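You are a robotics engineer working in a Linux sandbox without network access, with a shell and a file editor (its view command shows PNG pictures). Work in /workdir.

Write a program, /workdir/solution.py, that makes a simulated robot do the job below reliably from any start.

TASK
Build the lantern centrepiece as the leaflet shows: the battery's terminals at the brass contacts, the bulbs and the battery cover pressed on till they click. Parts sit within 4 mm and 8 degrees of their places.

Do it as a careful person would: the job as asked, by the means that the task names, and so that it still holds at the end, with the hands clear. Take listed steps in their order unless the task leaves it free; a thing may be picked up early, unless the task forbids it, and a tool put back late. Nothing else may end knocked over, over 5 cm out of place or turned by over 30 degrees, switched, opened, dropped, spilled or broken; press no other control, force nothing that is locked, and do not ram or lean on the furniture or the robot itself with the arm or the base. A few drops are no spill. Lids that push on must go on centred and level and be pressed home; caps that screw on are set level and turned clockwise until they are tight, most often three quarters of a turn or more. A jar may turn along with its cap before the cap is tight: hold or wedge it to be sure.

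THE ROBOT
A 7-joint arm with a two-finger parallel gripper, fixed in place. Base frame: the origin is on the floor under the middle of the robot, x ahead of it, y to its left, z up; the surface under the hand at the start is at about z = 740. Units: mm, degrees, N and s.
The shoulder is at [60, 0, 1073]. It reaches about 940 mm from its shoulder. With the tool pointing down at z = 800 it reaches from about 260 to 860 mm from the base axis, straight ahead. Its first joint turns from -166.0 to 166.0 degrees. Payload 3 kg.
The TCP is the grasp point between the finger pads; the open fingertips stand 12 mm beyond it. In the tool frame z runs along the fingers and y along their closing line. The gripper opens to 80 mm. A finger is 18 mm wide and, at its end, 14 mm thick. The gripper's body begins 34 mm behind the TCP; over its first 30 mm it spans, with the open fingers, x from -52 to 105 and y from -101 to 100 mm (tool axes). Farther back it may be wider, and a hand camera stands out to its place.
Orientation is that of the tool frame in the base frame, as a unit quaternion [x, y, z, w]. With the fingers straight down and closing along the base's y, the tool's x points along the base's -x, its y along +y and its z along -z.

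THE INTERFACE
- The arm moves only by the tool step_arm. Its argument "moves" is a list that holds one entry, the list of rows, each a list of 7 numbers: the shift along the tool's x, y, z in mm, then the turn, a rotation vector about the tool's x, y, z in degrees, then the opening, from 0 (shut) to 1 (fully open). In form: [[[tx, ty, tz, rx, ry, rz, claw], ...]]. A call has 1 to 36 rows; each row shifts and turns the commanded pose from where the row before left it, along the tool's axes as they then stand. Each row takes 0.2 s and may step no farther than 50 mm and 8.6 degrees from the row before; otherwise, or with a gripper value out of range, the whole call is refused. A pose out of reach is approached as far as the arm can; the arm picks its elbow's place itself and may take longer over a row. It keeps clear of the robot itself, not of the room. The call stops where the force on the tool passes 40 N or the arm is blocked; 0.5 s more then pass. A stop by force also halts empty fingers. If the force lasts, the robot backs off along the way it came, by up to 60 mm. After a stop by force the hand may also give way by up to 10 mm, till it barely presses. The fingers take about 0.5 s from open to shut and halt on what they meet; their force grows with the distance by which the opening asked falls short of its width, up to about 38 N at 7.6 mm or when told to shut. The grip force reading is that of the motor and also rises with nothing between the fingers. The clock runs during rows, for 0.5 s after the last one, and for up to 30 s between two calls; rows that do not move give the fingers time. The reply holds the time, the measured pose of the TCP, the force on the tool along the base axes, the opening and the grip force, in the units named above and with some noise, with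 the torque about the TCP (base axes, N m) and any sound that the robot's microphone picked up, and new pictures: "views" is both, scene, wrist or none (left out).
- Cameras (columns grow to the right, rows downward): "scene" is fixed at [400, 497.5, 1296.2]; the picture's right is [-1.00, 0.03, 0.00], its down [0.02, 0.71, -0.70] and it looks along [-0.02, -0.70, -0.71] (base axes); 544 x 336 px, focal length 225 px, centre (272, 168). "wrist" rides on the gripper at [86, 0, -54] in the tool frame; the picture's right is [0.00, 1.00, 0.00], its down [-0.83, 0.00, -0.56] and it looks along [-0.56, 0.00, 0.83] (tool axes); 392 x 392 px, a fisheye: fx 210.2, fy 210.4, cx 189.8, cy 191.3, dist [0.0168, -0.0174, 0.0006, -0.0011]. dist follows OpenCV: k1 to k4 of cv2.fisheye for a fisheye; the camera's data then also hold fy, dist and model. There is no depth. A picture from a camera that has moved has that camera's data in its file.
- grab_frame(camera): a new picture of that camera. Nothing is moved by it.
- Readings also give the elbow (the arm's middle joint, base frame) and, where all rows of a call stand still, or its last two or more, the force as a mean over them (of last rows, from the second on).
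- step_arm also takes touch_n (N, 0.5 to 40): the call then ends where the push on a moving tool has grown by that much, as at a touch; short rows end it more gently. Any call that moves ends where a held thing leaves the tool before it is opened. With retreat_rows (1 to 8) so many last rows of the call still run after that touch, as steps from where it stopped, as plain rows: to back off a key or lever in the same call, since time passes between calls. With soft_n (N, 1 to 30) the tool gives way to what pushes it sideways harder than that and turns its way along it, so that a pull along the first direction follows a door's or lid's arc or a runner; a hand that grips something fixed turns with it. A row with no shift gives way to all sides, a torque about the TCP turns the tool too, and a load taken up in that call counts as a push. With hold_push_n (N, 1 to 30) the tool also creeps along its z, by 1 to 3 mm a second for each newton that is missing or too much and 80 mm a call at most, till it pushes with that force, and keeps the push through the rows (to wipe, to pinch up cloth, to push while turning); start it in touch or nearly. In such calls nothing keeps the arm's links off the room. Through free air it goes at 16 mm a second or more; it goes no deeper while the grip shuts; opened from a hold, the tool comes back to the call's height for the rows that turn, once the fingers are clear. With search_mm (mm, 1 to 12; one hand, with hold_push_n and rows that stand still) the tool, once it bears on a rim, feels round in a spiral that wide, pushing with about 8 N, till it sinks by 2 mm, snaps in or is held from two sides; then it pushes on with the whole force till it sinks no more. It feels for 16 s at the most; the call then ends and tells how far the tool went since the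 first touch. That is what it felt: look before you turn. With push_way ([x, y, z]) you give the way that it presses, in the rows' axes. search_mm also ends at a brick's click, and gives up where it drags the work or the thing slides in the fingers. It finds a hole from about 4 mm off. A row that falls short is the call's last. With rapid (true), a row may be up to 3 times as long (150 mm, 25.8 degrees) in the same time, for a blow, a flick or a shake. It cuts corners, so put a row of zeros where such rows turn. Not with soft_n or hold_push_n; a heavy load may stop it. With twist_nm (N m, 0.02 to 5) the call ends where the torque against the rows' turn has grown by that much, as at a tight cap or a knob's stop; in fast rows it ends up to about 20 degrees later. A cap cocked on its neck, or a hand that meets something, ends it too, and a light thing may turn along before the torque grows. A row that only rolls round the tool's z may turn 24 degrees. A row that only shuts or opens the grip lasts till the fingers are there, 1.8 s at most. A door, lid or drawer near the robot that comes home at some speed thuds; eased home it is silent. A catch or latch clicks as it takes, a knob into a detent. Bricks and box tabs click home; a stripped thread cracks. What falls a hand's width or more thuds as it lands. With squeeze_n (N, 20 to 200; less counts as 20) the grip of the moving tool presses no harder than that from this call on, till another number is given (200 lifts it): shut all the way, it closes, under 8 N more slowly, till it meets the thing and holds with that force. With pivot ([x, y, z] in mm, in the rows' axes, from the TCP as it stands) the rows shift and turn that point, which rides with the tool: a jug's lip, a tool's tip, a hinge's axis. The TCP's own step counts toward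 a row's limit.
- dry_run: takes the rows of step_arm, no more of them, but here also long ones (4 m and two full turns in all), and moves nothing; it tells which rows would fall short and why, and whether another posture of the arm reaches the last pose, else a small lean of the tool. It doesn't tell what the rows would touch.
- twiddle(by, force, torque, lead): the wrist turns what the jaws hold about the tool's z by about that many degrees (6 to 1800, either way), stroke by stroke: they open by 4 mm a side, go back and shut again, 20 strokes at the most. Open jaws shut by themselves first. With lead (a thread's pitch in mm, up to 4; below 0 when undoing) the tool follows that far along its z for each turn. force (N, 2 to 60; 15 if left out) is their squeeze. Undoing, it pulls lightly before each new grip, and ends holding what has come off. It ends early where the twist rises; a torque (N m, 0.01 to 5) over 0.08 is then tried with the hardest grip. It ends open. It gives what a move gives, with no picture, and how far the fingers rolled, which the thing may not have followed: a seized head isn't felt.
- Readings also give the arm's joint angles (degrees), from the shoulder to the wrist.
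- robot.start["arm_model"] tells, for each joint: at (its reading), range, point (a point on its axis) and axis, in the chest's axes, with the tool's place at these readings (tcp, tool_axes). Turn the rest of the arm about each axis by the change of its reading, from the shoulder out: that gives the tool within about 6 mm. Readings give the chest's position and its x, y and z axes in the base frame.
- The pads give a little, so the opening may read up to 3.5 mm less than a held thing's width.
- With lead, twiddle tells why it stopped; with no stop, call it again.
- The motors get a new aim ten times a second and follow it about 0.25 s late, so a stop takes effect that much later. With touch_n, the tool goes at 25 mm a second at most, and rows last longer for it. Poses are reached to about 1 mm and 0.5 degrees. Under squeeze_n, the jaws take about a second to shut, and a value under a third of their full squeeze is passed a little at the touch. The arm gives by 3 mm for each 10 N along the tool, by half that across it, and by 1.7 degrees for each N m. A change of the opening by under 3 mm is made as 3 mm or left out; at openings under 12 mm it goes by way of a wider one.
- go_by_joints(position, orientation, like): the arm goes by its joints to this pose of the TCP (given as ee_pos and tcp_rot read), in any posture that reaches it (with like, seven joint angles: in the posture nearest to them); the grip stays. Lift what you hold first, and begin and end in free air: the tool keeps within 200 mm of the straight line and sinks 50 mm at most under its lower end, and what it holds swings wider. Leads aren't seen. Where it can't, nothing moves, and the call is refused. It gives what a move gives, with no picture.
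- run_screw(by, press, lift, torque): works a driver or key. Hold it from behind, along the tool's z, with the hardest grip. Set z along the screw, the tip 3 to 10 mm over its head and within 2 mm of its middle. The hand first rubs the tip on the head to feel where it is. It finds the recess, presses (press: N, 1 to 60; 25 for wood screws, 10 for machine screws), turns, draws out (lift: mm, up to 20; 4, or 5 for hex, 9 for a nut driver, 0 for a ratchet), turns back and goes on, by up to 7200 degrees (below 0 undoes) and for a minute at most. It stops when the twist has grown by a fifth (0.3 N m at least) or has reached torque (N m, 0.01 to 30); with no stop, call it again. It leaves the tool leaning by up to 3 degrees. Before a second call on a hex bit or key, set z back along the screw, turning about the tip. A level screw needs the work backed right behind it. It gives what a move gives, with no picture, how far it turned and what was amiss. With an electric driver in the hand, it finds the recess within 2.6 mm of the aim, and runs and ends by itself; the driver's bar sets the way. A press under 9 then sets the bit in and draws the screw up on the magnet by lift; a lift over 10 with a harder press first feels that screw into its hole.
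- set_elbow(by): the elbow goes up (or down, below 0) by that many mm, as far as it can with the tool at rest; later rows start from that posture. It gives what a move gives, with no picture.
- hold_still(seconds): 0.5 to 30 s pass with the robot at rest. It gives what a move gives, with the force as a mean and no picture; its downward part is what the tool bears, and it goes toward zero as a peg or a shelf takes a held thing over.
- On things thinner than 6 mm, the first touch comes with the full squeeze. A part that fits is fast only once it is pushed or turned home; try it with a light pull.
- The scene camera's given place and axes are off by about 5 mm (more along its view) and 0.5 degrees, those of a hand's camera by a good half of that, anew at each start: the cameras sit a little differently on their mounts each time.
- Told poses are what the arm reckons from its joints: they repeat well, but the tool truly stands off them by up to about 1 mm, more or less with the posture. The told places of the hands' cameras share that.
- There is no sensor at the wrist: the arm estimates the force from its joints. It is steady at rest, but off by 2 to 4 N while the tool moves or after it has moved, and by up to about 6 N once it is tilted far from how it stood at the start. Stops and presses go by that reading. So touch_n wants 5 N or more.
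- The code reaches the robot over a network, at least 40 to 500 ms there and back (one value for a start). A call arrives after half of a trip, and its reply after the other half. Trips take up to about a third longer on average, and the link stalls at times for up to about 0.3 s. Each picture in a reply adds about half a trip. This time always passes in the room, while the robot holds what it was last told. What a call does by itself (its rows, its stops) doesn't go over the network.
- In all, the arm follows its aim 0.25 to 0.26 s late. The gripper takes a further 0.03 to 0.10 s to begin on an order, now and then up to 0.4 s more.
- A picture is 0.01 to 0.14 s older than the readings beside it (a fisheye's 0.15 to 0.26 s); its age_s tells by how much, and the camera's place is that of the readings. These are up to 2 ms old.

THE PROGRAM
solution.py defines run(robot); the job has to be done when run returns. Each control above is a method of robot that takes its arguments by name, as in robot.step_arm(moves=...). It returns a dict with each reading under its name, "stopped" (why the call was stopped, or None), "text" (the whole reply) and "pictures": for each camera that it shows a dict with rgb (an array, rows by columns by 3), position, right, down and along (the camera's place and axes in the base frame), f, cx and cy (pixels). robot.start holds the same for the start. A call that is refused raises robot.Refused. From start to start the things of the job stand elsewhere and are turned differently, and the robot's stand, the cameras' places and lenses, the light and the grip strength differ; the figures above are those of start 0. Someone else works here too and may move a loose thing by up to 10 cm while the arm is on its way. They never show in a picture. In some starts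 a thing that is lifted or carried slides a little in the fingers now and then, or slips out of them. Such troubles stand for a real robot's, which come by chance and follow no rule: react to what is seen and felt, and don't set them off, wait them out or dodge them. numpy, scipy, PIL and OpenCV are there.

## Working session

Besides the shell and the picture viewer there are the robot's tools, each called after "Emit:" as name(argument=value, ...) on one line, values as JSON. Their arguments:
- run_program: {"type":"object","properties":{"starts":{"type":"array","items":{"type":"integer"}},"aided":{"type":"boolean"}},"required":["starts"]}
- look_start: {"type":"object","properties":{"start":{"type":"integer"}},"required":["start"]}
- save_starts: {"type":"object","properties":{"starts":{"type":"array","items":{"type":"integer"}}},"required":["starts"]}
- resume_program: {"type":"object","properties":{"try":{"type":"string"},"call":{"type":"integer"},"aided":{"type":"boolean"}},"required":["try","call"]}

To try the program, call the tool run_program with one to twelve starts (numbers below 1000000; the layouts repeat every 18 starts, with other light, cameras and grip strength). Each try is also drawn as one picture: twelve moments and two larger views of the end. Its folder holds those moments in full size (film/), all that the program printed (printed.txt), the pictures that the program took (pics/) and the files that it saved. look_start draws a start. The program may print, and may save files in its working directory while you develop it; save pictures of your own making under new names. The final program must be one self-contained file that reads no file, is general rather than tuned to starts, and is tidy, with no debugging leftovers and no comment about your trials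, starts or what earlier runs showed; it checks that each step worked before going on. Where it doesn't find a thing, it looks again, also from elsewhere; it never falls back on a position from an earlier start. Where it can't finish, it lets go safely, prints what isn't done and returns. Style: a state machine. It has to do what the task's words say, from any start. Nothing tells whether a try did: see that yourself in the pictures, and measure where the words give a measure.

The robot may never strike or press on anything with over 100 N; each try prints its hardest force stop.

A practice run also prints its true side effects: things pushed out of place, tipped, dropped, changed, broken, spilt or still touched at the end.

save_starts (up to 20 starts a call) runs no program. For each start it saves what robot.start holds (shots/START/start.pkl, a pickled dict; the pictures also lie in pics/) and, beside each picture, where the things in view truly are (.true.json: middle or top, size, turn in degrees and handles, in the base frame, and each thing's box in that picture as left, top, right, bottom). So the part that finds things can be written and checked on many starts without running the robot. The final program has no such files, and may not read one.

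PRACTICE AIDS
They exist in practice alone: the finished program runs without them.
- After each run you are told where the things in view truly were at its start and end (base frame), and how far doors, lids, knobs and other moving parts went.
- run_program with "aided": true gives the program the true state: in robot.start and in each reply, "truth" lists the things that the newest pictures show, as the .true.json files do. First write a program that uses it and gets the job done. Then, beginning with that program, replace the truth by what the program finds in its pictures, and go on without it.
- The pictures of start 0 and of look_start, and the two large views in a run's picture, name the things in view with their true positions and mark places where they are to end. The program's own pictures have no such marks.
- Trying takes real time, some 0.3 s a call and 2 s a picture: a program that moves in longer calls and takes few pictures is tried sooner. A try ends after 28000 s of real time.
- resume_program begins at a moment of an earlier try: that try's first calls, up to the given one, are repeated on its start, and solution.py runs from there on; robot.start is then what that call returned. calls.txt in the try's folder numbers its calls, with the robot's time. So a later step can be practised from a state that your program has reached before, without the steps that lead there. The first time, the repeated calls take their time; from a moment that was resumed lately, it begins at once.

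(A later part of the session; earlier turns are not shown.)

```bash
cd /workdir && ls && wc -l src/*.py && cat build.sh && cat resume.py && cat tail.py
```

```text
build.sh
cam.py
d0.npy
dev.py
dims.py
ed.py
ex1.py
ex2.py
ex3.py
ex4.py
ex5.py
exlib.py
la.py
lg.sh
lv.py
lw.py
lz.py
m_foot.py
m_parts.py
meas.py
mkresume.py
mont.py
pics
prog.py
resume.py
runs
shots
solution.py
src
src_v1
src_v2
start0
t0.py
t1.py
t10.py
t11.py
t12.py
t13.py
t14.py
t15.py
t16.py
t17.py
t18.py
t19.py
t2.py
t20.py
t21.py
t22.py
t23.py
t24.py
t25.py
t26.py
t27.py
t28.py
t29.py
t3.py
t30.py
t31.py
t32.py
t33.py
t34.py
t35.py
t36.py
t4.py
t5.py
t6.py
t7.py
t8.py
t9.py
tail.py
v
  232 src/a_geom.py
  239 src/b_view.py
  276 src/c_find.py
  121 src/d_arm.py
  250 src/e_plan.py
  280 src/f_map.py
  458 src/g_job.py
 1856 total
#!/bin/sh
cd /workdir; cat src/[a-y]_*.py > prog.py; cp prog.py solution.py; for f in "$@"; do cat $f >> solution.py; done

_ST={'start': {'arm_model': {'at': [43.83, 0.25, 0.74, 130.85, -0.01, 48.92, 44.55], 'range': [[-164.0, 164.0], [-99.0, 99.0], [-164.0, 164.0], [6.0, 174.0], [-164.0, 164.0], [-33.0, 179.0], [-209.0, 119.0]], 'point': [[60.0, 0.0, 0.0], [60.0, 0.0, 0.0], [61.0, 0.9, 316.0], [119.8, 58.8, 315.6], [364.6, 299.9, 125.4], [364.6, 299.9, 125.4], [427.2, 361.7, 18.3]], 'axis': [[0.0, 0.0, 1.0], [-0.6925, 0.7214, 0.0], [0.0031, 0.003, 1.0], [-0.7017, 0.7125, 0.0001], [0.5369, 0.5288, -0.6574], [-0.7018, 0.7124, -0.0001], [-0.0002, -0.0003, -1.0]], 'slides': [False, False, False, False, False, False, False], 'tcp': [427.2, 361.6, -81.7], 'tool_axes': [[-1.0, -0.0004, 0.0002], [-0.0004, 1.0, -0.0003], [-0.0002, -0.0003, -1.0]]}, 'chest position': [-0.1, -0.1, 1073.1], 'chest axes': [[1.0, 0.0004, 0.0], [-0.0004, 1.0, 0.0], [0.0, 0.0, 1.0]]}, 'mount': [[0.002886546917102636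, -0.8206390099011261, -0.5714396584726988, 87.5279105208558], [0.9999878908670949, 9.1186449463604e-05, 0.004920345944194755, 2.796924744456752], [-0.0039857202704761925, -0.5714469416433434, 0.8206293358882527, -51.49988180479215], [0.0, 0.0, 0.0, 1.0]], 'zoom': 0.9944566144294225, 'table': 739.966679793523, 'white': [166.0, 164.0, 164.0], 'ground': [[1010.109607384597, -109.13965924820101], [1002.1567919891104, 310.78503962921116], [743.9151933895859, 480.11133597082363], [647.293414672356, 495.12918512829856], [644.2529938140773, 494.954520506112], [641.3276691894197, 494.1076778016672], [638.6641287892826, 492.6311212429334], [636.3959336538793, 490.598891545278], [383.61217167996864, 254.45681127240687], [384.590025668012, 243.01958304211723], [469.27223697736935, -376.5327415509034], [471.8431865058485, -383.1515852473963], [476.0396158587013, -388.8794866120417], [481.5755453104584, -393.3260986326435], [488.07371041753834, -396.18839204837155], [495.0912719666193, -397.27130629310744], [502.14999473520015, -396.5010425506729], [745.0319412024296, -312.89900579648906], [751.4771232397652, -309.91932429300647], [951.2139128095147, -188.01904513404347], [956.5820902968711, -183.37129903288528], [1010.1096073828699, -109.1396592682373]], 'foot': ('foot', [[-0.033889338520453643, 0.9994255913946984, -8.806408101000364e-10, 596.2310429704795], [-0.9994255913947008, -0.03388933852045364, -1.1724791565505856e-08, 65.84603690857398], [-1.1747901078864708e-08, 4.827895319961106e-10, 0.9999999999999999, 739.9666797935221], [0.0, 0.0, 0.0, 1.0]]), 'leaflet': ('leaflet', [[0.018935274751158575, 0.9998207116128861, -6.517523906121405e-12, 816.1672644804054], [-0.9998207116128861, 0.018935274751158575, -7.560857577439673e-11, 97.22498798778491], [-7.547160892893442e-11, 7.948024545605255e-12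, 0.9999999999999998, 741.2687502287109], [0.0, 0.0, 0.0, 1.0]]), 'loose': [('yellow lantern', [[0.999821292619838, -0.018904571510521554, 1.731660717643248e-11, 936.6297221634761], [0.018904571510521558, 0.999821292619838, -6.442925496114558e-12, -165.61469477113744], [-1.719171182515244e-11, 6.769137136465038e-12, 1.0, 739.966679793523], [0.0, 0.0, 0.0, 1.0]]), ('red lantern', [[0.9996225176361533, -0.027474028367868192, 3.157428013921185e-11, 657.0291881738372], [0.027474028367868192, 0.9996225176361533, -2.8016039547313744e-11, -166.5917131384255], [-3.079264794003008e-11, 2.8872936654719573e-11, 1.0, 739.966679793523], [0.0, 0.0, 0.0, 1.0]]), ('holder', [[0.002585046914306534, 0.9999966587606435, 1.7834245847685896e-11, 719.0700075760182], [-0.9999966587606435, 0.002585046914306534, 1.925607036045413e-11, 360.4019388444758], [1.9209903659121422e-11, -1.788396410445762e-11, 1.0, 739.966679793523], [0.0, 0.0, 0.0, 1.0]])], 'slots': [('battery', [[-0.033889338520453643, 0.9994255913946984, -8.806408101000364e-10, 573.7439671572299], [-0.9994255913947008, -0.03388933852045364, -1.1724791565505856e-08, 66.60854693383087], [-1.1747901078864708e-08, 4.827895319961106e-10, 0.9999999999999999, 747.7666797826589], [0.0, 0.0, 0.0, 1.0]]), ('cover', [[-0.033889338520453643, 0.9994255913946984, -8.806408101000364e-10, 573.7439671418191], [-0.9994255913947008, -0.03388933852045364, -1.1724791565505856e-08, 66.60854672864691], [-1.1747901078864708e-08, 4.827895319961106e-10, 0.9999999999999999, 765.266679782659], [0.0, 0.0, 0.0, 1.0]]), ('short stem', [[-0.033889338520453643, 0.9994255913946984, -8.806408101000364e-10, 631.3580883348731], [-0.9994255913947008, -0.03388933852045364, -1.1724791565505856e-08, 204.73538372135675], [-1.1747901078864708e-08, 4.827895319961106e-10, 0.9999999999999999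, 747.7666814529051], [0.0, 0.0, 0.0, 1.0]]), ('short stem', [[-0.033889338520453643, 0.9994255913946984, -8.806408101000364e-10, 621.8690735491458], [-0.9994255913947008, -0.03388933852045364, -1.1724791565505856e-08, -75.10378186915928], [-1.1747901078864708e-08, 4.827895319961106e-10, 0.9999999999999999, 747.7666781634927], [0.0, 0.0, 0.0, 1.0]]), ('medium stem', [[-0.033889338520453643, 0.9994255913946984, -8.806408101000364e-10, 628.985834638441], [-0.9994255913947008, -0.03388933852045364, -1.1724791565505856e-08, 134.77559232372784], [-1.1747901078864708e-08, 4.827895319961106e-10, 0.9999999999999999, 747.7666806305518], [0.0, 0.0, 0.0, 1.0]]), ('medium stem', [[-0.033889338520453643, 0.9994255913946984, -8.806408101000364e-10, 624.2413272455775], [-0.9994255913947008, -0.03388933852045364, -1.1724791565505856e-08, -5.143990471530284], [-1.1747901078864708e-08, 4.827895319961106e-10, 0.9999999999999999, 747.7666789858457], [0.0, 0.0, 0.0, 1.0]]), ('long stem', [[-0.033889338520453643, 0.9994255913946984, -8.806408101000364e-10, 626.6135809420094], [-0.9994255913947008, -0.03388933852045364, -1.1724791565505856e-08, 64.81580092609883], [-1.1747901078864708e-08, 4.827895319961106e-10, 0.9999999999999999, 747.7666798081987], [0.0, 0.0, 0.0, 1.0]]), ('bulb', [[-0.033889338520453643, 0.9994255913946984, -8.806408101000364e-10, 631.3580882908406], [-0.9994255913947008, -0.03388933852045364, -1.1724791565505856e-08, 204.73538313511722], [-1.1747901078864708e-08, 4.827895319961106e-10, 0.9999999999999999, 797.7666814529051], [0.0, 0.0, 0.0, 1.0]]), ('bulb', [[-0.033889338520453643, 0.9994255913946984, -8.806408101000364e-10, 621.8690735051138], [-0.9994255913947008, -0.03388933852045364, -1.1724791565505856e-08, -75.10378245539893], [-1.1747901078864708e-08, 4.827895319961106e-10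, 0.9999999999999999, 797.7666781634927], [0.0, 0.0, 0.0, 1.0]]), ('bulb', [[-0.033889338520453643, 0.9994255913946984, -8.806408101000364e-10, 628.9858345723933], [-0.9994255913947008, -0.03388933852045364, -1.1724791565505856e-08, 134.7755914443685], [-1.1747901078864708e-08, 4.827895319961106e-10, 0.9999999999999999, 822.7666806305518], [0.0, 0.0, 0.0, 1.0]]), ('bulb', [[-0.033889338520453643, 0.9994255913946984, -8.806408101000364e-10, 624.2413271795295], [-0.9994255913947008, -0.03388933852045364, -1.1724791565505856e-08, -5.143991350889631], [-1.1747901078864708e-08, 4.827895319961106e-10, 0.9999999999999999, 822.7666789858456], [0.0, 0.0, 0.0, 1.0]]), ('bulb', [[-0.033889338520453643, 0.9994255913946984, -8.806408101000364e-10, 626.6135808539451], [-0.9994255913947008, -0.03388933852045364, -1.1724791565505856e-08, 64.81579975361966], [-1.1747901078864708e-08, 4.827895319961106e-10, 0.9999999999999999, 847.7666798081988], [0.0, 0.0, 0.0, 1.0]]), ('white lantern', [[-0.033889338520453643, 0.9994255913946984, -8.806408101000364e-10, 631.3580882908406], [-0.9994255913947008, -0.03388933852045364, -1.1724791565505856e-08, 204.73538313511727], [-1.1747901078864708e-08, 4.827895319961106e-10, 0.9999999999999999, 797.7666814529049], [0.0, 0.0, 0.0, 1.0]]), ('white lantern', [[-0.033889338520453643, 0.9994255913946984, -8.806408101000364e-10, 621.8690735051136], [-0.9994255913947008, -0.03388933852045364, -1.1724791565505856e-08, -75.10378245539887], [-1.1747901078864708e-08, 4.827895319961106e-10, 0.9999999999999999, 797.7666781634925], [0.0, 0.0, 0.0, 1.0]]), ('yellow lantern', [[-0.033889338520453643, 0.9994255913946984, -8.806408101000364e-10, 628.9858345723928], [-0.9994255913947008, -0.03388933852045364, -1.1724791565505856e-08, 134.77559144436844], [-1.1747901078864708e-08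, 4.827895319961106e-10, 0.9999999999999999, 822.7666806305518], [0.0, 0.0, 0.0, 1.0]]), None, None]}

_init=Builder.__init__
def _i(self,robot):
    robot.start.update(_ST['start']); _init(self,robot); B=self.bench; T=lambda w:Thing(w[0],np.array(w[1]))
    self.optics=Optics(np.array(_ST['mount']),_ST['zoom']); B.table=_ST['table']; B.white=np.array(_ST['white']); B.ground=np.array(_ST['ground'])
    B.foot,B.leaflet,B.loose=T(_ST['foot']),T(_ST['leaflet']),[T(w) for w in _ST['loose']]; self.arm.opening=self.arm.gap/80
    for q,w in zip(B.slots,_ST['slots']): q.part=w and T(w); q.clicked=bool(w)
Builder.__init__=_i
Builder.survey=lambda self:State.CHOOSE


# ======== development logging ========
import pickle as _pk, time as _tm, traceback as _tb, builtins as _bi
_LOG=[]; _TXT=[]; _T=[0.0]; _N=[0]; _B=[None]
def _say(*a): _TXT.append('%6.1f '%_T[0]+' '.join(str(x) for x in a))
def _f(v,n=1): return '['+' '.join('%.*f'%(n,x) for x in np.ravel(v))+']'
def print(*a):
    _say('>>',*a)
    if not str(a[0]).endswith('fitted'): _bi.print('%d'%_T[0],*a)
_read=Arm.read
def _r(self,reply):
    _read(self,reply); _T[0]=reply['time_s']; _N[0]+=1
    h=[l for l in reply.get('text','').splitlines() if l.startswith('heard') or 'reach' in l]
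    if self.stopped or h: _say('   !',self.stopped,h,_f(self.pose[:3,3]),'F',_f(self.force),'gap',self.gap)
    _LOG.append(('arm',_T[0],self.pose.copy(),self.force.copy(),self.gap,self.joints.copy(),self.stopped))
Arm.read=_r
_TR=[None]
def _pic(self):
    self.read(self.robot.hold_still(seconds=0.5)); r=self.robot.grab_frame(camera="wrist"); _TR[0]=r.get('truth')
    return r["pictures"]["wrist"]
Arm.picture=_pic
_vi=View.__init__; _V=[]
def _v(self,*a,**k):
    _vi(self,*a,**k); self.idx=len(_V); _V.append(self); self.t=_T[0]; self.truth=_TR[0]
View.__init__=_v
_loc=locate
def locate(thing,views,spread,others=(),*a,**k):
    pose,s=_loc(thing,views,spread,others,*a,**k)
    import sys; who=sys._getframe(1).f_code.co_name
    if who not in('trust',) and not (who=='found_again' and s[0]>.5 and sys._getframe(2).f_code.co_name!='approach'):
        _say('   loc',who,thing.kind,[v.idx for v in views],_f(difference(thing.pose,pose),2),'sup',_f(s,2))
        _LOG.append(('loc',_T[0],who,thing.kind,thing.pose.copy(),pose,[v.idx for v in views],s,[(o.kind,o.pose.copy()) for o in others]))
    return pose,s
_lih=locate_in_hand
def locate_in_hand(held,view,*a,**k):
    pose,s=_lih(held,view,*a,**k); views=[view]
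    import sys
    if sys._getframe(1).f_code.co_name!='measure_hold': return pose,s
    _say('   hold',held.kind,[v.idx for v in views],_f(difference(held.pose,pose),2),'sup %.2f'%s,'gap',views[-1].gap)
    _LOG.append(('hold',_T[0],held.kind,held.pose.copy(),pose,[v.idx for v in views],s))
    return pose,s
_sih=sagged_in_hand
def sagged_in_hand(held,view,share):
    pose=_sih(held,view,share)
    if pose is not None: _say('   sag',held.kind,view.idx,_f(difference(held.pose,pose),1),'sup %.2f'%_lih(Thing(held.kind,pose),view)[1])
    return pose
def _wrap(name):
    f=getattr(Builder,name)
    def g(self):
        _say(name.upper(),'call',_N[0],self.slot.kind if self.slot else ''); c=_tm.process_time(); r=f(self)
        if name=='choose' and r is State.APPROACH:
            p=self.plan; _say('   plan',p.part.kind,_f(p.part.centre,0),'cost %.0f'%p.cost,'tilt %.0f'%(angle(p.stance.tool[:3,2],-UP)*np.sign(p.stance.tool[2,0])),'aside' if p.aside else '')
        if name in('calibrate','search'):
            _say('   map',' '.join('%s%s'%(t.kind,_f(t.centre,0)) for t in self.bench.things()),'missing',dict(self.bench.unaccounted()))
        _LOG.append(('state',_T[0],name,[(t.kind,t.pose.copy()) for t in self.bench.things()],self.bench.held and (self.bench.held.kind,self.bench.held.pose.copy())))
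        if _tm.process_time()-c>3: _say('   cpu %.0f'%(_tm.process_time()-c))
        return r
    setattr(Builder,name,g)
for _s in State:
    if _s is not State.DONE: _wrap(_s.name.lower())
def run(robot):
    b=Builder(robot)
    try: b.run()
    except Exception:
        _say(_tb.format_exc()); _bi.print(_tb.format_exc()[-700:])
    finally:
        open('log.txt','w').write('\n'.join(_TXT)+'\n')
        _pk.dump(dict(log=_LOG,mount=b.optics.mount,zoom=b.optics.zoom,table=b.bench.table,white=b.bench.white,views=[dict(v.__dict__,optics=None,image=v.image.astype(np.uint8),held=v.held and (v.held.kind,v.held.pose)) for v in _V]),open('log.pkl','wb'))
```

```bash
cd /workdir && cat src/a_geom.py src/b_view.py
```

```text
"""Builds the lantern centrepiece: battery, cover, stems, bulbs, lanterns.

The hand camera finds the parts by colour and fits their known shapes to the
edges in its pictures. A state machine then fetches, fits and checks one part
after the other. Poses are 4 x 4 matrices in the base frame (mm, degrees).
"""
from collections import Counter
from dataclasses import dataclass, replace
from enum import Enum, auto
from functools import lru_cache
from itertools import product

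import cv2
import numpy as np
from numpy.linalg import inv, norm
from scipy.spatial import ConvexHull, KDTree
from scipy.spatial.transform import Rotation

# ---------------------------------------------------------------- poses

UP = np.array([0.0, 0.0, 1.0])


def shift(x=0.0, y=0.0, z=0.0):
    pose = np.eye(4)
    pose[:3, 3] = x, y, z
    return pose


def turn(x=0.0, y=0.0, z=0.0):
    pose = np.eye(4)
    pose[:3, :3] = cv2.Rodrigues(np.radians([x, y, z], dtype=float))[0]
    return pose


def nudged(pose, step, pivot=None):
    """The pose shifted and turned by six numbers, given in its parent's axes."""
    pivot = pose[:3, 3] if pivot is None else pivot
    return shift(*(pivot + step[:3])) @ turn(*step[3:6]) @ shift(*-pivot) @ pose


def difference(start, end):
    """The six numbers that nudge one pose into the other."""
    spin = Rotation.from_matrix(end[:3, :3] @ start[:3, :3].T).as_rotvec(degrees=True)
    return np.r_[end[:3, 3] - start[:3, 3], spin]


def slid(old, new):
    """The new pose at the height of the old one."""
    return shift(z=old[2, 3] - new[2, 3]) @ new


def apply(pose, points):
    return np.asarray(points, float) @ pose[:3, :3].T + pose[:3, 3]


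def unit(vectors):
    return vectors / np.maximum(norm(vectors, axis=-1, keepdims=True), 1e-9)


def heading(vector):
    return np.degrees(np.arctan2(vector[1], vector[0]))


def angle(a, b):
    return np.degrees(np.arccos(np.clip(unit(a) @ unit(b), -1, 1)))


def hand(yaw, tilt=0.0):
    """Fingers down and the camera looking toward yaw; a positive tilt raises the camera."""
    return turn(z=yaw) @ turn(y=180 + tilt)


# ---------------------------------------------------------------- shapes

class Piece:
    """A convex solid of one colour, with points strung along its edges."""

    def __init__(self, colour, corners, spacing=2.0, creases=False):
        self.colour, self.corners = colour, np.array(corners, float)
        self.centre = (self.corners.min(0) + self.corners.max(0)) / 2
        self.radius = norm(self.corners - self.centre, axis=1).max()
        hull = ConvexHull(self.corners)
        self.planes = np.unique(hull.equations.round(5), axis=0)
        edges = []
        for face, others in enumerate(hull.neighbors):
            for k, other in enumerate(others):
                planes = hull.equations[[face, other]]
                bend = planes[0, :3] @ planes[1, :3]
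                if other < face or bend > 0.9999:
                    continue
                a, b = self.corners[np.delete(hull.simplices[face], k)]
                count = round(norm(b - a) / spacing + 0.25)
                for along in (np.arange(count) + 0.5) / max(count, 1):
                    edges.append((a + (b - a) * along, unit(b - a), planes, creases and bend < 0.5))
        self.points, self.tangents, self.faces, self.crease = map(np.array, zip(*edges))

    def outline(self, eye):
        """Edge points that show from the eye, their tangents, and which are creases."""
        front = (self.faces @ np.r_[eye, 1] > 0).sum(1)
        keep = (front == 1) | (front == 2) & self.crease
        points, tangents = self.points[keep], self.tangents[keep]
        sense = np.sign((np.cross(tangents, points - eye) * (points - self.centre)).sum(1))
        return points, tangents * sense[:, None], front[keep] == 2

    def hides(self, eye, points, margin=0.02):
        """Which of the points lie in or behind this piece, as seen from the eye."""
        near = self.planes @ np.r_[eye, 1] - margin
        far = points @ self.planes[:, :3].T + self.planes[:, 3] - margin
        with np.errstate(divide="ignore", invalid="ignore"):
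            crossing = near / (near - far)
        enters = np.where(near > 0, crossing, 0).max(1)
        leaves = np.where(far > 0, crossing, 1).min(1)
        return ~((near > 0) & (far > 0)).any(1) & (enters <= leaves)


def box(xs, ys, zs):
    return list(product(xs, ys, zs))


def lathe(*profile, at=(0, 0), sides=28):
    """Corners of a round body with this profile of (radius, height)."""
    turns = np.linspace(0, 2 * np.pi, sides, endpoint=False)
    return [(at[0] + r * np.cos(a), at[1] + r * np.sin(a), z) for r, z in profile for a in turns]


def rod(radius, bottom, top, **options):
    return lathe((radius, bottom), (radius, top), **options)


TABLE = 740.0
FOOT_TOP = 27.8
SOCKET_FLOOR = 7.8
HOLES = [(x, 30.4) for x in (-140, -70, 0, 70, 140)]
POCKET_Y = -22.5
HEAD_TOP = {"short stem": 50.0, "medium stem": 75.0, "long stem": 100.0}
LANTERNS = ("white lantern", "yellow lantern", "red lantern")
ANGULAR = ("foot", "holder", "battery", "cover")
PIN = 8.0


def foot_shape():
    face = FOOT_TOP + 0.05, FOOT_TOP + 0.1
    holes = [Piece("hole", rod(6, *face, at=hole, sides=20)) for hole in HOLES]
    pocket = [Piece("hole", box((-x, x), (POCKET_Y - y, POCKET_Y + y), face), 4)
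              for x, y in ((25.5, 14), (13, 25))]
    return [Piece("wood", box((-169.7, 169.7), (-57.35, 57.35), (0, FOOT_TOP)), 8)] + holes + pocket


def battery_shape():
    return [Piece("navy", box((-23.3, 20.5), (-12.55, 12.55), (0.3, 16)), creases=True),
            Piece("yellow", box((8.5, 20.8), (-12.8, 12.8), (16.05, 16.1)))]


def cover_shape():
    return [Piece("black", box((-29.8, 29.8), (-28.8, 28.8), (3.5, 6.5)), 3),
            Piece("black", box((-15.5, 15.5), (-6.55, 6.55), (6.5, 20.1)), creases=True)]


def stem_shape(top):
    return [Piece("brass", rod(5.75, 0.3, top - 11.6, sides=20)),
            Piece("brass", rod(13.6, top - 11.6, top - 0.3), creases=True),
            Piece("black", rod(3.8, top - 0.3, top + PIN - 0.5, sides=12))]


def bulb_shape():
    dome = [(6.05, 16.3)] + [(6.05 * np.cos(a), 23 + 5.6 * np.sin(a)) for a in np.radians([0, 25, 50, 72])]
    return [Piece("white", rod(7.85, 0.3, 16.3, sides=24)), Piece("cream", lathe(*dome, sides=16), 1.5),
            Piece("hole", rod(4.1, 0.2, 0.25, sides=16), 1.5)]


def lantern_shape(colour):
    arc = np.radians(np.linspace(-66, 66, 11))
    globe = lathe(*zip(27.2 * np.cos(arc), 23.5 + 23.15 * np.sin(arc) / np.sin(arc[-1])), sides=24)
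    return [Piece(colour, globe, 5)] + [Piece("hole", rod(9, z, z + 0.05, sides=20)) for z in (0.25, 46.7)]


SHAPES = {
    "foot": foot_shape(), "battery": battery_shape(), "cover": cover_shape(), "bulb": bulb_shape(),
    **{kind: stem_shape(top) for kind, top in HEAD_TOP.items()},
    **{kind: lantern_shape(kind.split()[0]) for kind in LANTERNS},
    "holder": [Piece("black", box((-120, 120), (-25, 25), (0, 20)), 8)],
    "leaflet": [Piece("paper", box((-210, 210), (0, 190), (0,)) + box((-210, 210), (153, 190), (265,)), 12)],
}

MOUNT = shift(86.2, 0, -53.4) @ turn(y=-34.22) @ turn(z=90)


@lru_cache(maxsize=None)
def fingertips(gap):
    """The black tips, without the outline of their soft pads."""
    pieces = []
    for side in (-1, 1):
        y = side * (gap / 2 + np.array([0, 3.2, 8.9]))
        pieces += [Piece("black", box((-10, 9.2), y[[0, 2]], (-5.45, 8.4)), 1.2),
                   Piece(None, box((-10.2, 9.3), y[:2] - [0.1 * side, 0], (-5.6, 8.5)), 10)]
    return pieces


@lru_cache(maxsize=None)
def hand_shape(gap):
    """The hand as its own camera sees it."""
    pieces = [Piece("hand", box((-40, 22), (-400, 400), (-90, -33)), 50)]
    for side in (-1, 1):
        y = side * (gap / 2 + np.array([0, 14, 10, 27]))
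        pieces += [Piece("hand", box((-9, 9), y[:2], (-6, 9.6)), 10),
                   Piece("hand", box((-9, 9), y[[2, 1]], (-5,)) + box((-9, 9), y[2:], (-24, -34)), 10)]
    return pieces


def extent(shape):
    corners = np.vstack([piece.corners for piece in shape])
    return corners.min(0), corners.max(0)


MIDDLE = {kind: np.mean(extent(shape), axis=0) for kind, shape in SHAPES.items()}


@dataclass(eq=False)
class Thing:
    kind: str
    pose: np.ndarray

    @property
    def shape(self):
        return SHAPES[self.kind]

    @property
    def centre(self):
        return apply(self.pose, MIDDLE[self.kind])


# ---------------------------------------------------------------- pictures

@dataclass
class Optics:
    """How the hand camera sits on the tool, and its focal length as a share of the told one."""
    mount: np.ndarray
    zoom: float = 1.0


class View:
    """One picture of the hand camera, with the poses of the tool and of what it held."""

    def __init__(self, picture, gap, optics, held=None):
        self.image = np.asarray(picture["rgb"], np.float32)
        self.told_focal = np.array([picture["f"], picture["fy"]])
        self.middle = np.array([picture["cx"], picture["cy"]])
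        self.dist = picture["dist"]
        told = shift(*picture["position"])
        axes = np.array([picture["right"], picture["down"], picture["along"]]).T
        told[:3, :3] = Rotation.from_matrix(axes).as_matrix()
        self.tool = told @ inv(MOUNT)
        self.gap, self.optics = gap, optics
        self.held = held and Thing(held.kind, self.tool @ held.pose)

    @property
    def focal(self):
        return self.optics.zoom * self.told_focal

    @property
    def mount(self):
        return self.optics.mount

    @property
    def camera(self):
        return self.tool @ self.mount

    def pixels(self, points):
        """Where points, given in the camera's frame, fall in the picture."""
        radial = np.maximum(norm(points[..., :2], axis=-1), 1e-9)
        theta = np.arctan2(radial, points[..., 2])
        bent = theta * np.polyval([*self.dist[::-1], 1], np.minimum(theta, 1.3) ** 2)
        return self.middle + self.focal * points[..., :2] * (bent / radial)[..., None]

    def rays(self, pixels):
        """The directions, in the camera's frame, that these pixels look along."""
        flat = (np.asarray(pixels, float) - self.middle) / self.focal
        theta = bent = norm(flat, axis=-1, keepdims=True)
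        for _ in range(3):
            theta = bent / np.polyval([*self.dist[::-1], 1], theta ** 2)
        return np.concatenate([unit(flat) * np.sin(theta), np.cos(theta)], axis=-1)

    def on_level(self, pixels, z):
        """Where the rays of these pixels meet the level z."""
        eye, rays = self.camera[:3, 3], self.rays(pixels) @ self.camera[:3, :3].T
        return eye + rays * (z - eye[2]) / np.minimum(rays[..., 2:], -0.02)

    def shows(self, points, hand_hides=True):
        """Which points of the camera's frame are in the picture and clear of the hand."""
        pixels = self.pixels(points)
        shown = ((pixels > 4) & (pixels < np.array(self.image.shape[1::-1]) - 5)).all(1)
        shown &= norm(pixels - self.middle, axis=1) < 1.02 * self.focal[0]
        if hand_hides:
            beyond = apply(self.mount, 1000 * unit(points))
            for piece in hand_shape(round(self.gap)):
                shown &= ~piece.hides(self.mount[:3, 3], beyond, 1.0)
        return shown

    def edge_offsets(self, pixels, normals, contrast, reach):
        """How far along its normal the nearest clear edge lies from each pixel, and its strength."""
        steps = np.arange(-reach - 1.5, reach + 1.51, 0.25)
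        sideways = normals[:, ::-1] * [1, -1]
        profile = 0
        for side in (-0.8, 0, 0.8):
            at = ((pixels + side * sideways)[:, None] + normals[:, None] * steps[:, None]).astype(np.float32)
            profile = profile + cv2.remap(self.image, at[..., 0], at[..., 1], cv2.INTER_CUBIC) / 3
        slope, steps = (profile[:, :-6] - profile[:, 6:]) / 1.5, steps[3:-3]
        strength = np.where(contrast.any(1)[:, None], (slope * contrast[:, None]).sum(2), norm(slope, axis=2) / 1.7)
        before, here, after = strength[:, :-2], strength[:, 1:-1], strength[:, 2:]
        peaks = np.where((here >= before) & (here > after), here, 0)
        best = (peaks * np.exp(-(steps[1:-1] / reach) ** 2)).argmax(1)
        before, here, after, peak = (a[np.arange(len(best)), best] for a in (before, here, after, peaks))
        fine = 0.5 * (before - after) / np.minimum(before - 2 * here + after, -1e-6)
        return steps[best + 1] + 0.25 * np.clip(fine, -1, 1), peak


# Weights of red, green and blue by which a colour stands out; other colours take any edge.
CONTRAST = {"wood": (0.8, 0, -0.8), "hole": (-0.5, -0.4, -0.1), "black": (-0.33, -0.33, -0.33),
            "red": (0.7, -0.4, -0.3), "yellow": (0.4, 0.4, -0.8), "paper": (0.5, 0.3, 0.2)}
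# Pixels; far more than one edge point's scatter, since neighbours err alike.
EDGE_NOISE = 1.8


class Sighting:
    """A shape in one view; placing(x) is its pose in the camera's frame for the unknowns x."""

    def __init__(self, view, shape, placing, others=(), hand_hides=True):
        self.view, self.shape, self.placing = view, shape, placing
        self.others, self.hand_hides = others, hand_hides

    def pixels(self, x, points):
        return self.view.pixels(apply(self.placing(x), points))

    def measure(self, x, reach):
        pose = self.placing(x)
        eye = inv(pose)[:3, 3]
        found = []
        for piece in (piece for piece in self.shape if piece.colour):
            points, tangents, crease = piece.outline(eye)
            keep = np.ones(len(points), bool)
            for other in self.shape:
                if other is not piece:
                    keep &= ~other.hides(eye, points)
            contrast = np.outer(~crease, CONTRAST.get(piece.colour, (0, 0, 0)))
            found.append(np.hstack([points, tangents, contrast])[keep])
        found = np.vstack(found)
        seen = apply(pose, found[:, :3])
        keep = self.view.shows(seen, self.hand_hides)
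        keep &= ~hidden(self.view.camera[:3, 3], apply(self.view.camera, seen), self.others)
        self.points, tangents, contrast = np.hsplit(found[keep], 3)
        self.found = self.normals = np.zeros((0, 2))
        self.strength = np.zeros(0)
        if keep.any():
            pixels = self.pixels(x, self.points)
            along = unit(self.pixels(x, self.points + 0.1 * tangents) - pixels)
            self.normals = along[:, ::-1] * [1, -1]
            offsets, self.strength = self.view.edge_offsets(pixels, self.normals, contrast, reach)
            self.found = pixels + self.normals * offsets[:, None]
        self.clear = self.strength > 2.0

    def errors(self, x):
        return ((self.pixels(x, self.points) - self.found) * self.normals).sum(1)[self.clear]


class ZoomedSighting(Sighting):
    """A sighting whose last unknown is the error of the focal length, in per cent."""

    def pixels(self, x, points):
        return self.view.middle + (1 + x[-1] / 100) * (super().pixels(x, points) - self.view.middle)


def support(sightings, x):
    """The share of the shapes' visible edges that the pictures show in their places."""
    agreement = 0.0
    for sighting in sightings:
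        sighting.measure(x, 3)
        agreement += np.exp(-sighting.errors(x) ** 2) @ np.minimum(sighting.strength[sighting.clear] / 6, 1)
    return agreement / max(sum(len(sighting.points) for sighting in sightings), 20)


def hidden(eye, points, things, margin=1.5):
    """Which points are covered by any of the things, as seen from the eye; the foot's holes are open."""
    covered = np.zeros(len(points), bool)
    for thing in things:
        back = inv(thing.pose)
        local_eye, local = apply(back, eye), apply(back, points)
        rays = unit(local - local_eye)
        behind = np.zeros(len(points), bool)
        for piece in thing.shape:
            close = norm(np.cross(rays, piece.centre - local_eye), axis=1) < piece.radius + margin
            if close.any() and piece.colour != "hole":
                behind[close] |= piece.hides(local_eye, local[close], margin)
            elif close.any() and thing.kind == "foot":
                behind[close] &= ~piece.hides(local_eye, local[close], 0)
        covered |= behind
    return covered


def fit(sightings, spread, reaches):
    """The unknowns that lay the shapes on the pictures' edges; `spread` is how far they may be from zero."""
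    spread = np.maximum(spread, 1e-4)
    x = np.zeros(len(spread))

    def errors(at):
        return np.concatenate([sighting.errors(at) for sighting in sightings])

    for reach in reaches:
        for sighting in sightings:
            sighting.measure(x, reach)
        error = errors(x)
        slopes = np.stack([errors(x + step) - error for step in 0.01 * np.eye(len(x))], 1) / 0.01
        step = np.zeros(len(x))
        for scale in reach * np.array([0.8, 0.5, 0.3, 0.25, 0.25]):
            weighted = slopes.T / (1 + ((error + slopes @ step) / scale) ** 2) / EDGE_NOISE ** 2
            step = -np.linalg.solve(weighted @ slopes + np.diag(spread ** -2), weighted @ error + x / spread ** 2)
        x = x + step
    return x


def locate(thing, views, spread, others=(), reaches=(4, 2.5, 1.5), pivot=None, riders=()):
    """The thing's pose refined in these views, and its support in each. Riders move along with it."""
    pivot = thing.centre if pivot is None else pivot
    group = [thing, *riders]

    def sighting(view, member):
        back = inv(view.camera)
        covers = [other for other in {*others, *group, view.held} if other and other is not member]
        return Sighting(view, member.shape, lambda x: back @ nudged(member.pose, x, pivot), covers)

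    rows = [[sighting(view, member) for member in group] for view in views]
    x = fit(sum(rows, []), spread, reaches)
    return nudged(thing.pose, x, pivot), np.array([support(row, x) for row in rows])


def edges_in_sight(thing, view, others):
    sighting = Sighting(view, thing.shape, lambda x: inv(view.camera) @ thing.pose, others)
    sighting.measure(None, 1)
    return len(sighting.points)


def locate_in_hand(held, view):
    """Like locate, for one view of a thing whose pose is given in the tool's frame."""
    back = inv(view.mount)
    sightings = [Sighting(view, held.shape, lambda x: back @ nudged(held.pose, x, np.zeros(3)))]
    x = fit(sightings, (0.7, 0.3, 0.8, 0.3, 0.5, 0.3), (3, 2, 1.5))
    return nudged(held.pose, x, np.zeros(3)), support(sightings, x)


def sagged_in_hand(held, view, share):
    """A lower pose between the pads that has clearly more support than `share`, or None."""
    downhill = unit(view.tool[2, :3] * [-1, 0, -1])
    if angle(downhill, -view.mount[:3, 3]) < 25:
        return None
    found = [locate_in_hand(Thing(held.kind, shift(*by * downhill) @ held.pose), view) for by in range(2, 15, 2)]
    pose, better = max(found, key=lambda entry: entry[1])
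    return pose if better > max(share + 0.12, 0.45) else None


def calibrate(foot, views):
    """The camera's mount and zoom and the foot's pose, from the fingertips and the foot seen from all sides."""
    def of_foot(view):
        return ZoomedSighting(view, foot.shape, lambda x: inv(view.tool @ nudged(MOUNT, x)) @ nudged(foot.pose, x[6:]))

    feet = [of_foot(view) for view in views]
    tips = [ZoomedSighting(view, fingertips(round(view.gap)), lambda x: inv(nudged(MOUNT, x)), hand_hides=False)
            for view in views]
    x = fit(feet + tips, (8, 8, 8, 0.8, 0.8, 0.8, 12, 12, 5, 0, 0, 8, 2), (12, 8, 5, 3, 2, 1.5, 1.5))
    return nudged(MOUNT, x), 1 + x[-1] / 100, nudged(foot.pose, x[6:]), support(feet, x)
```

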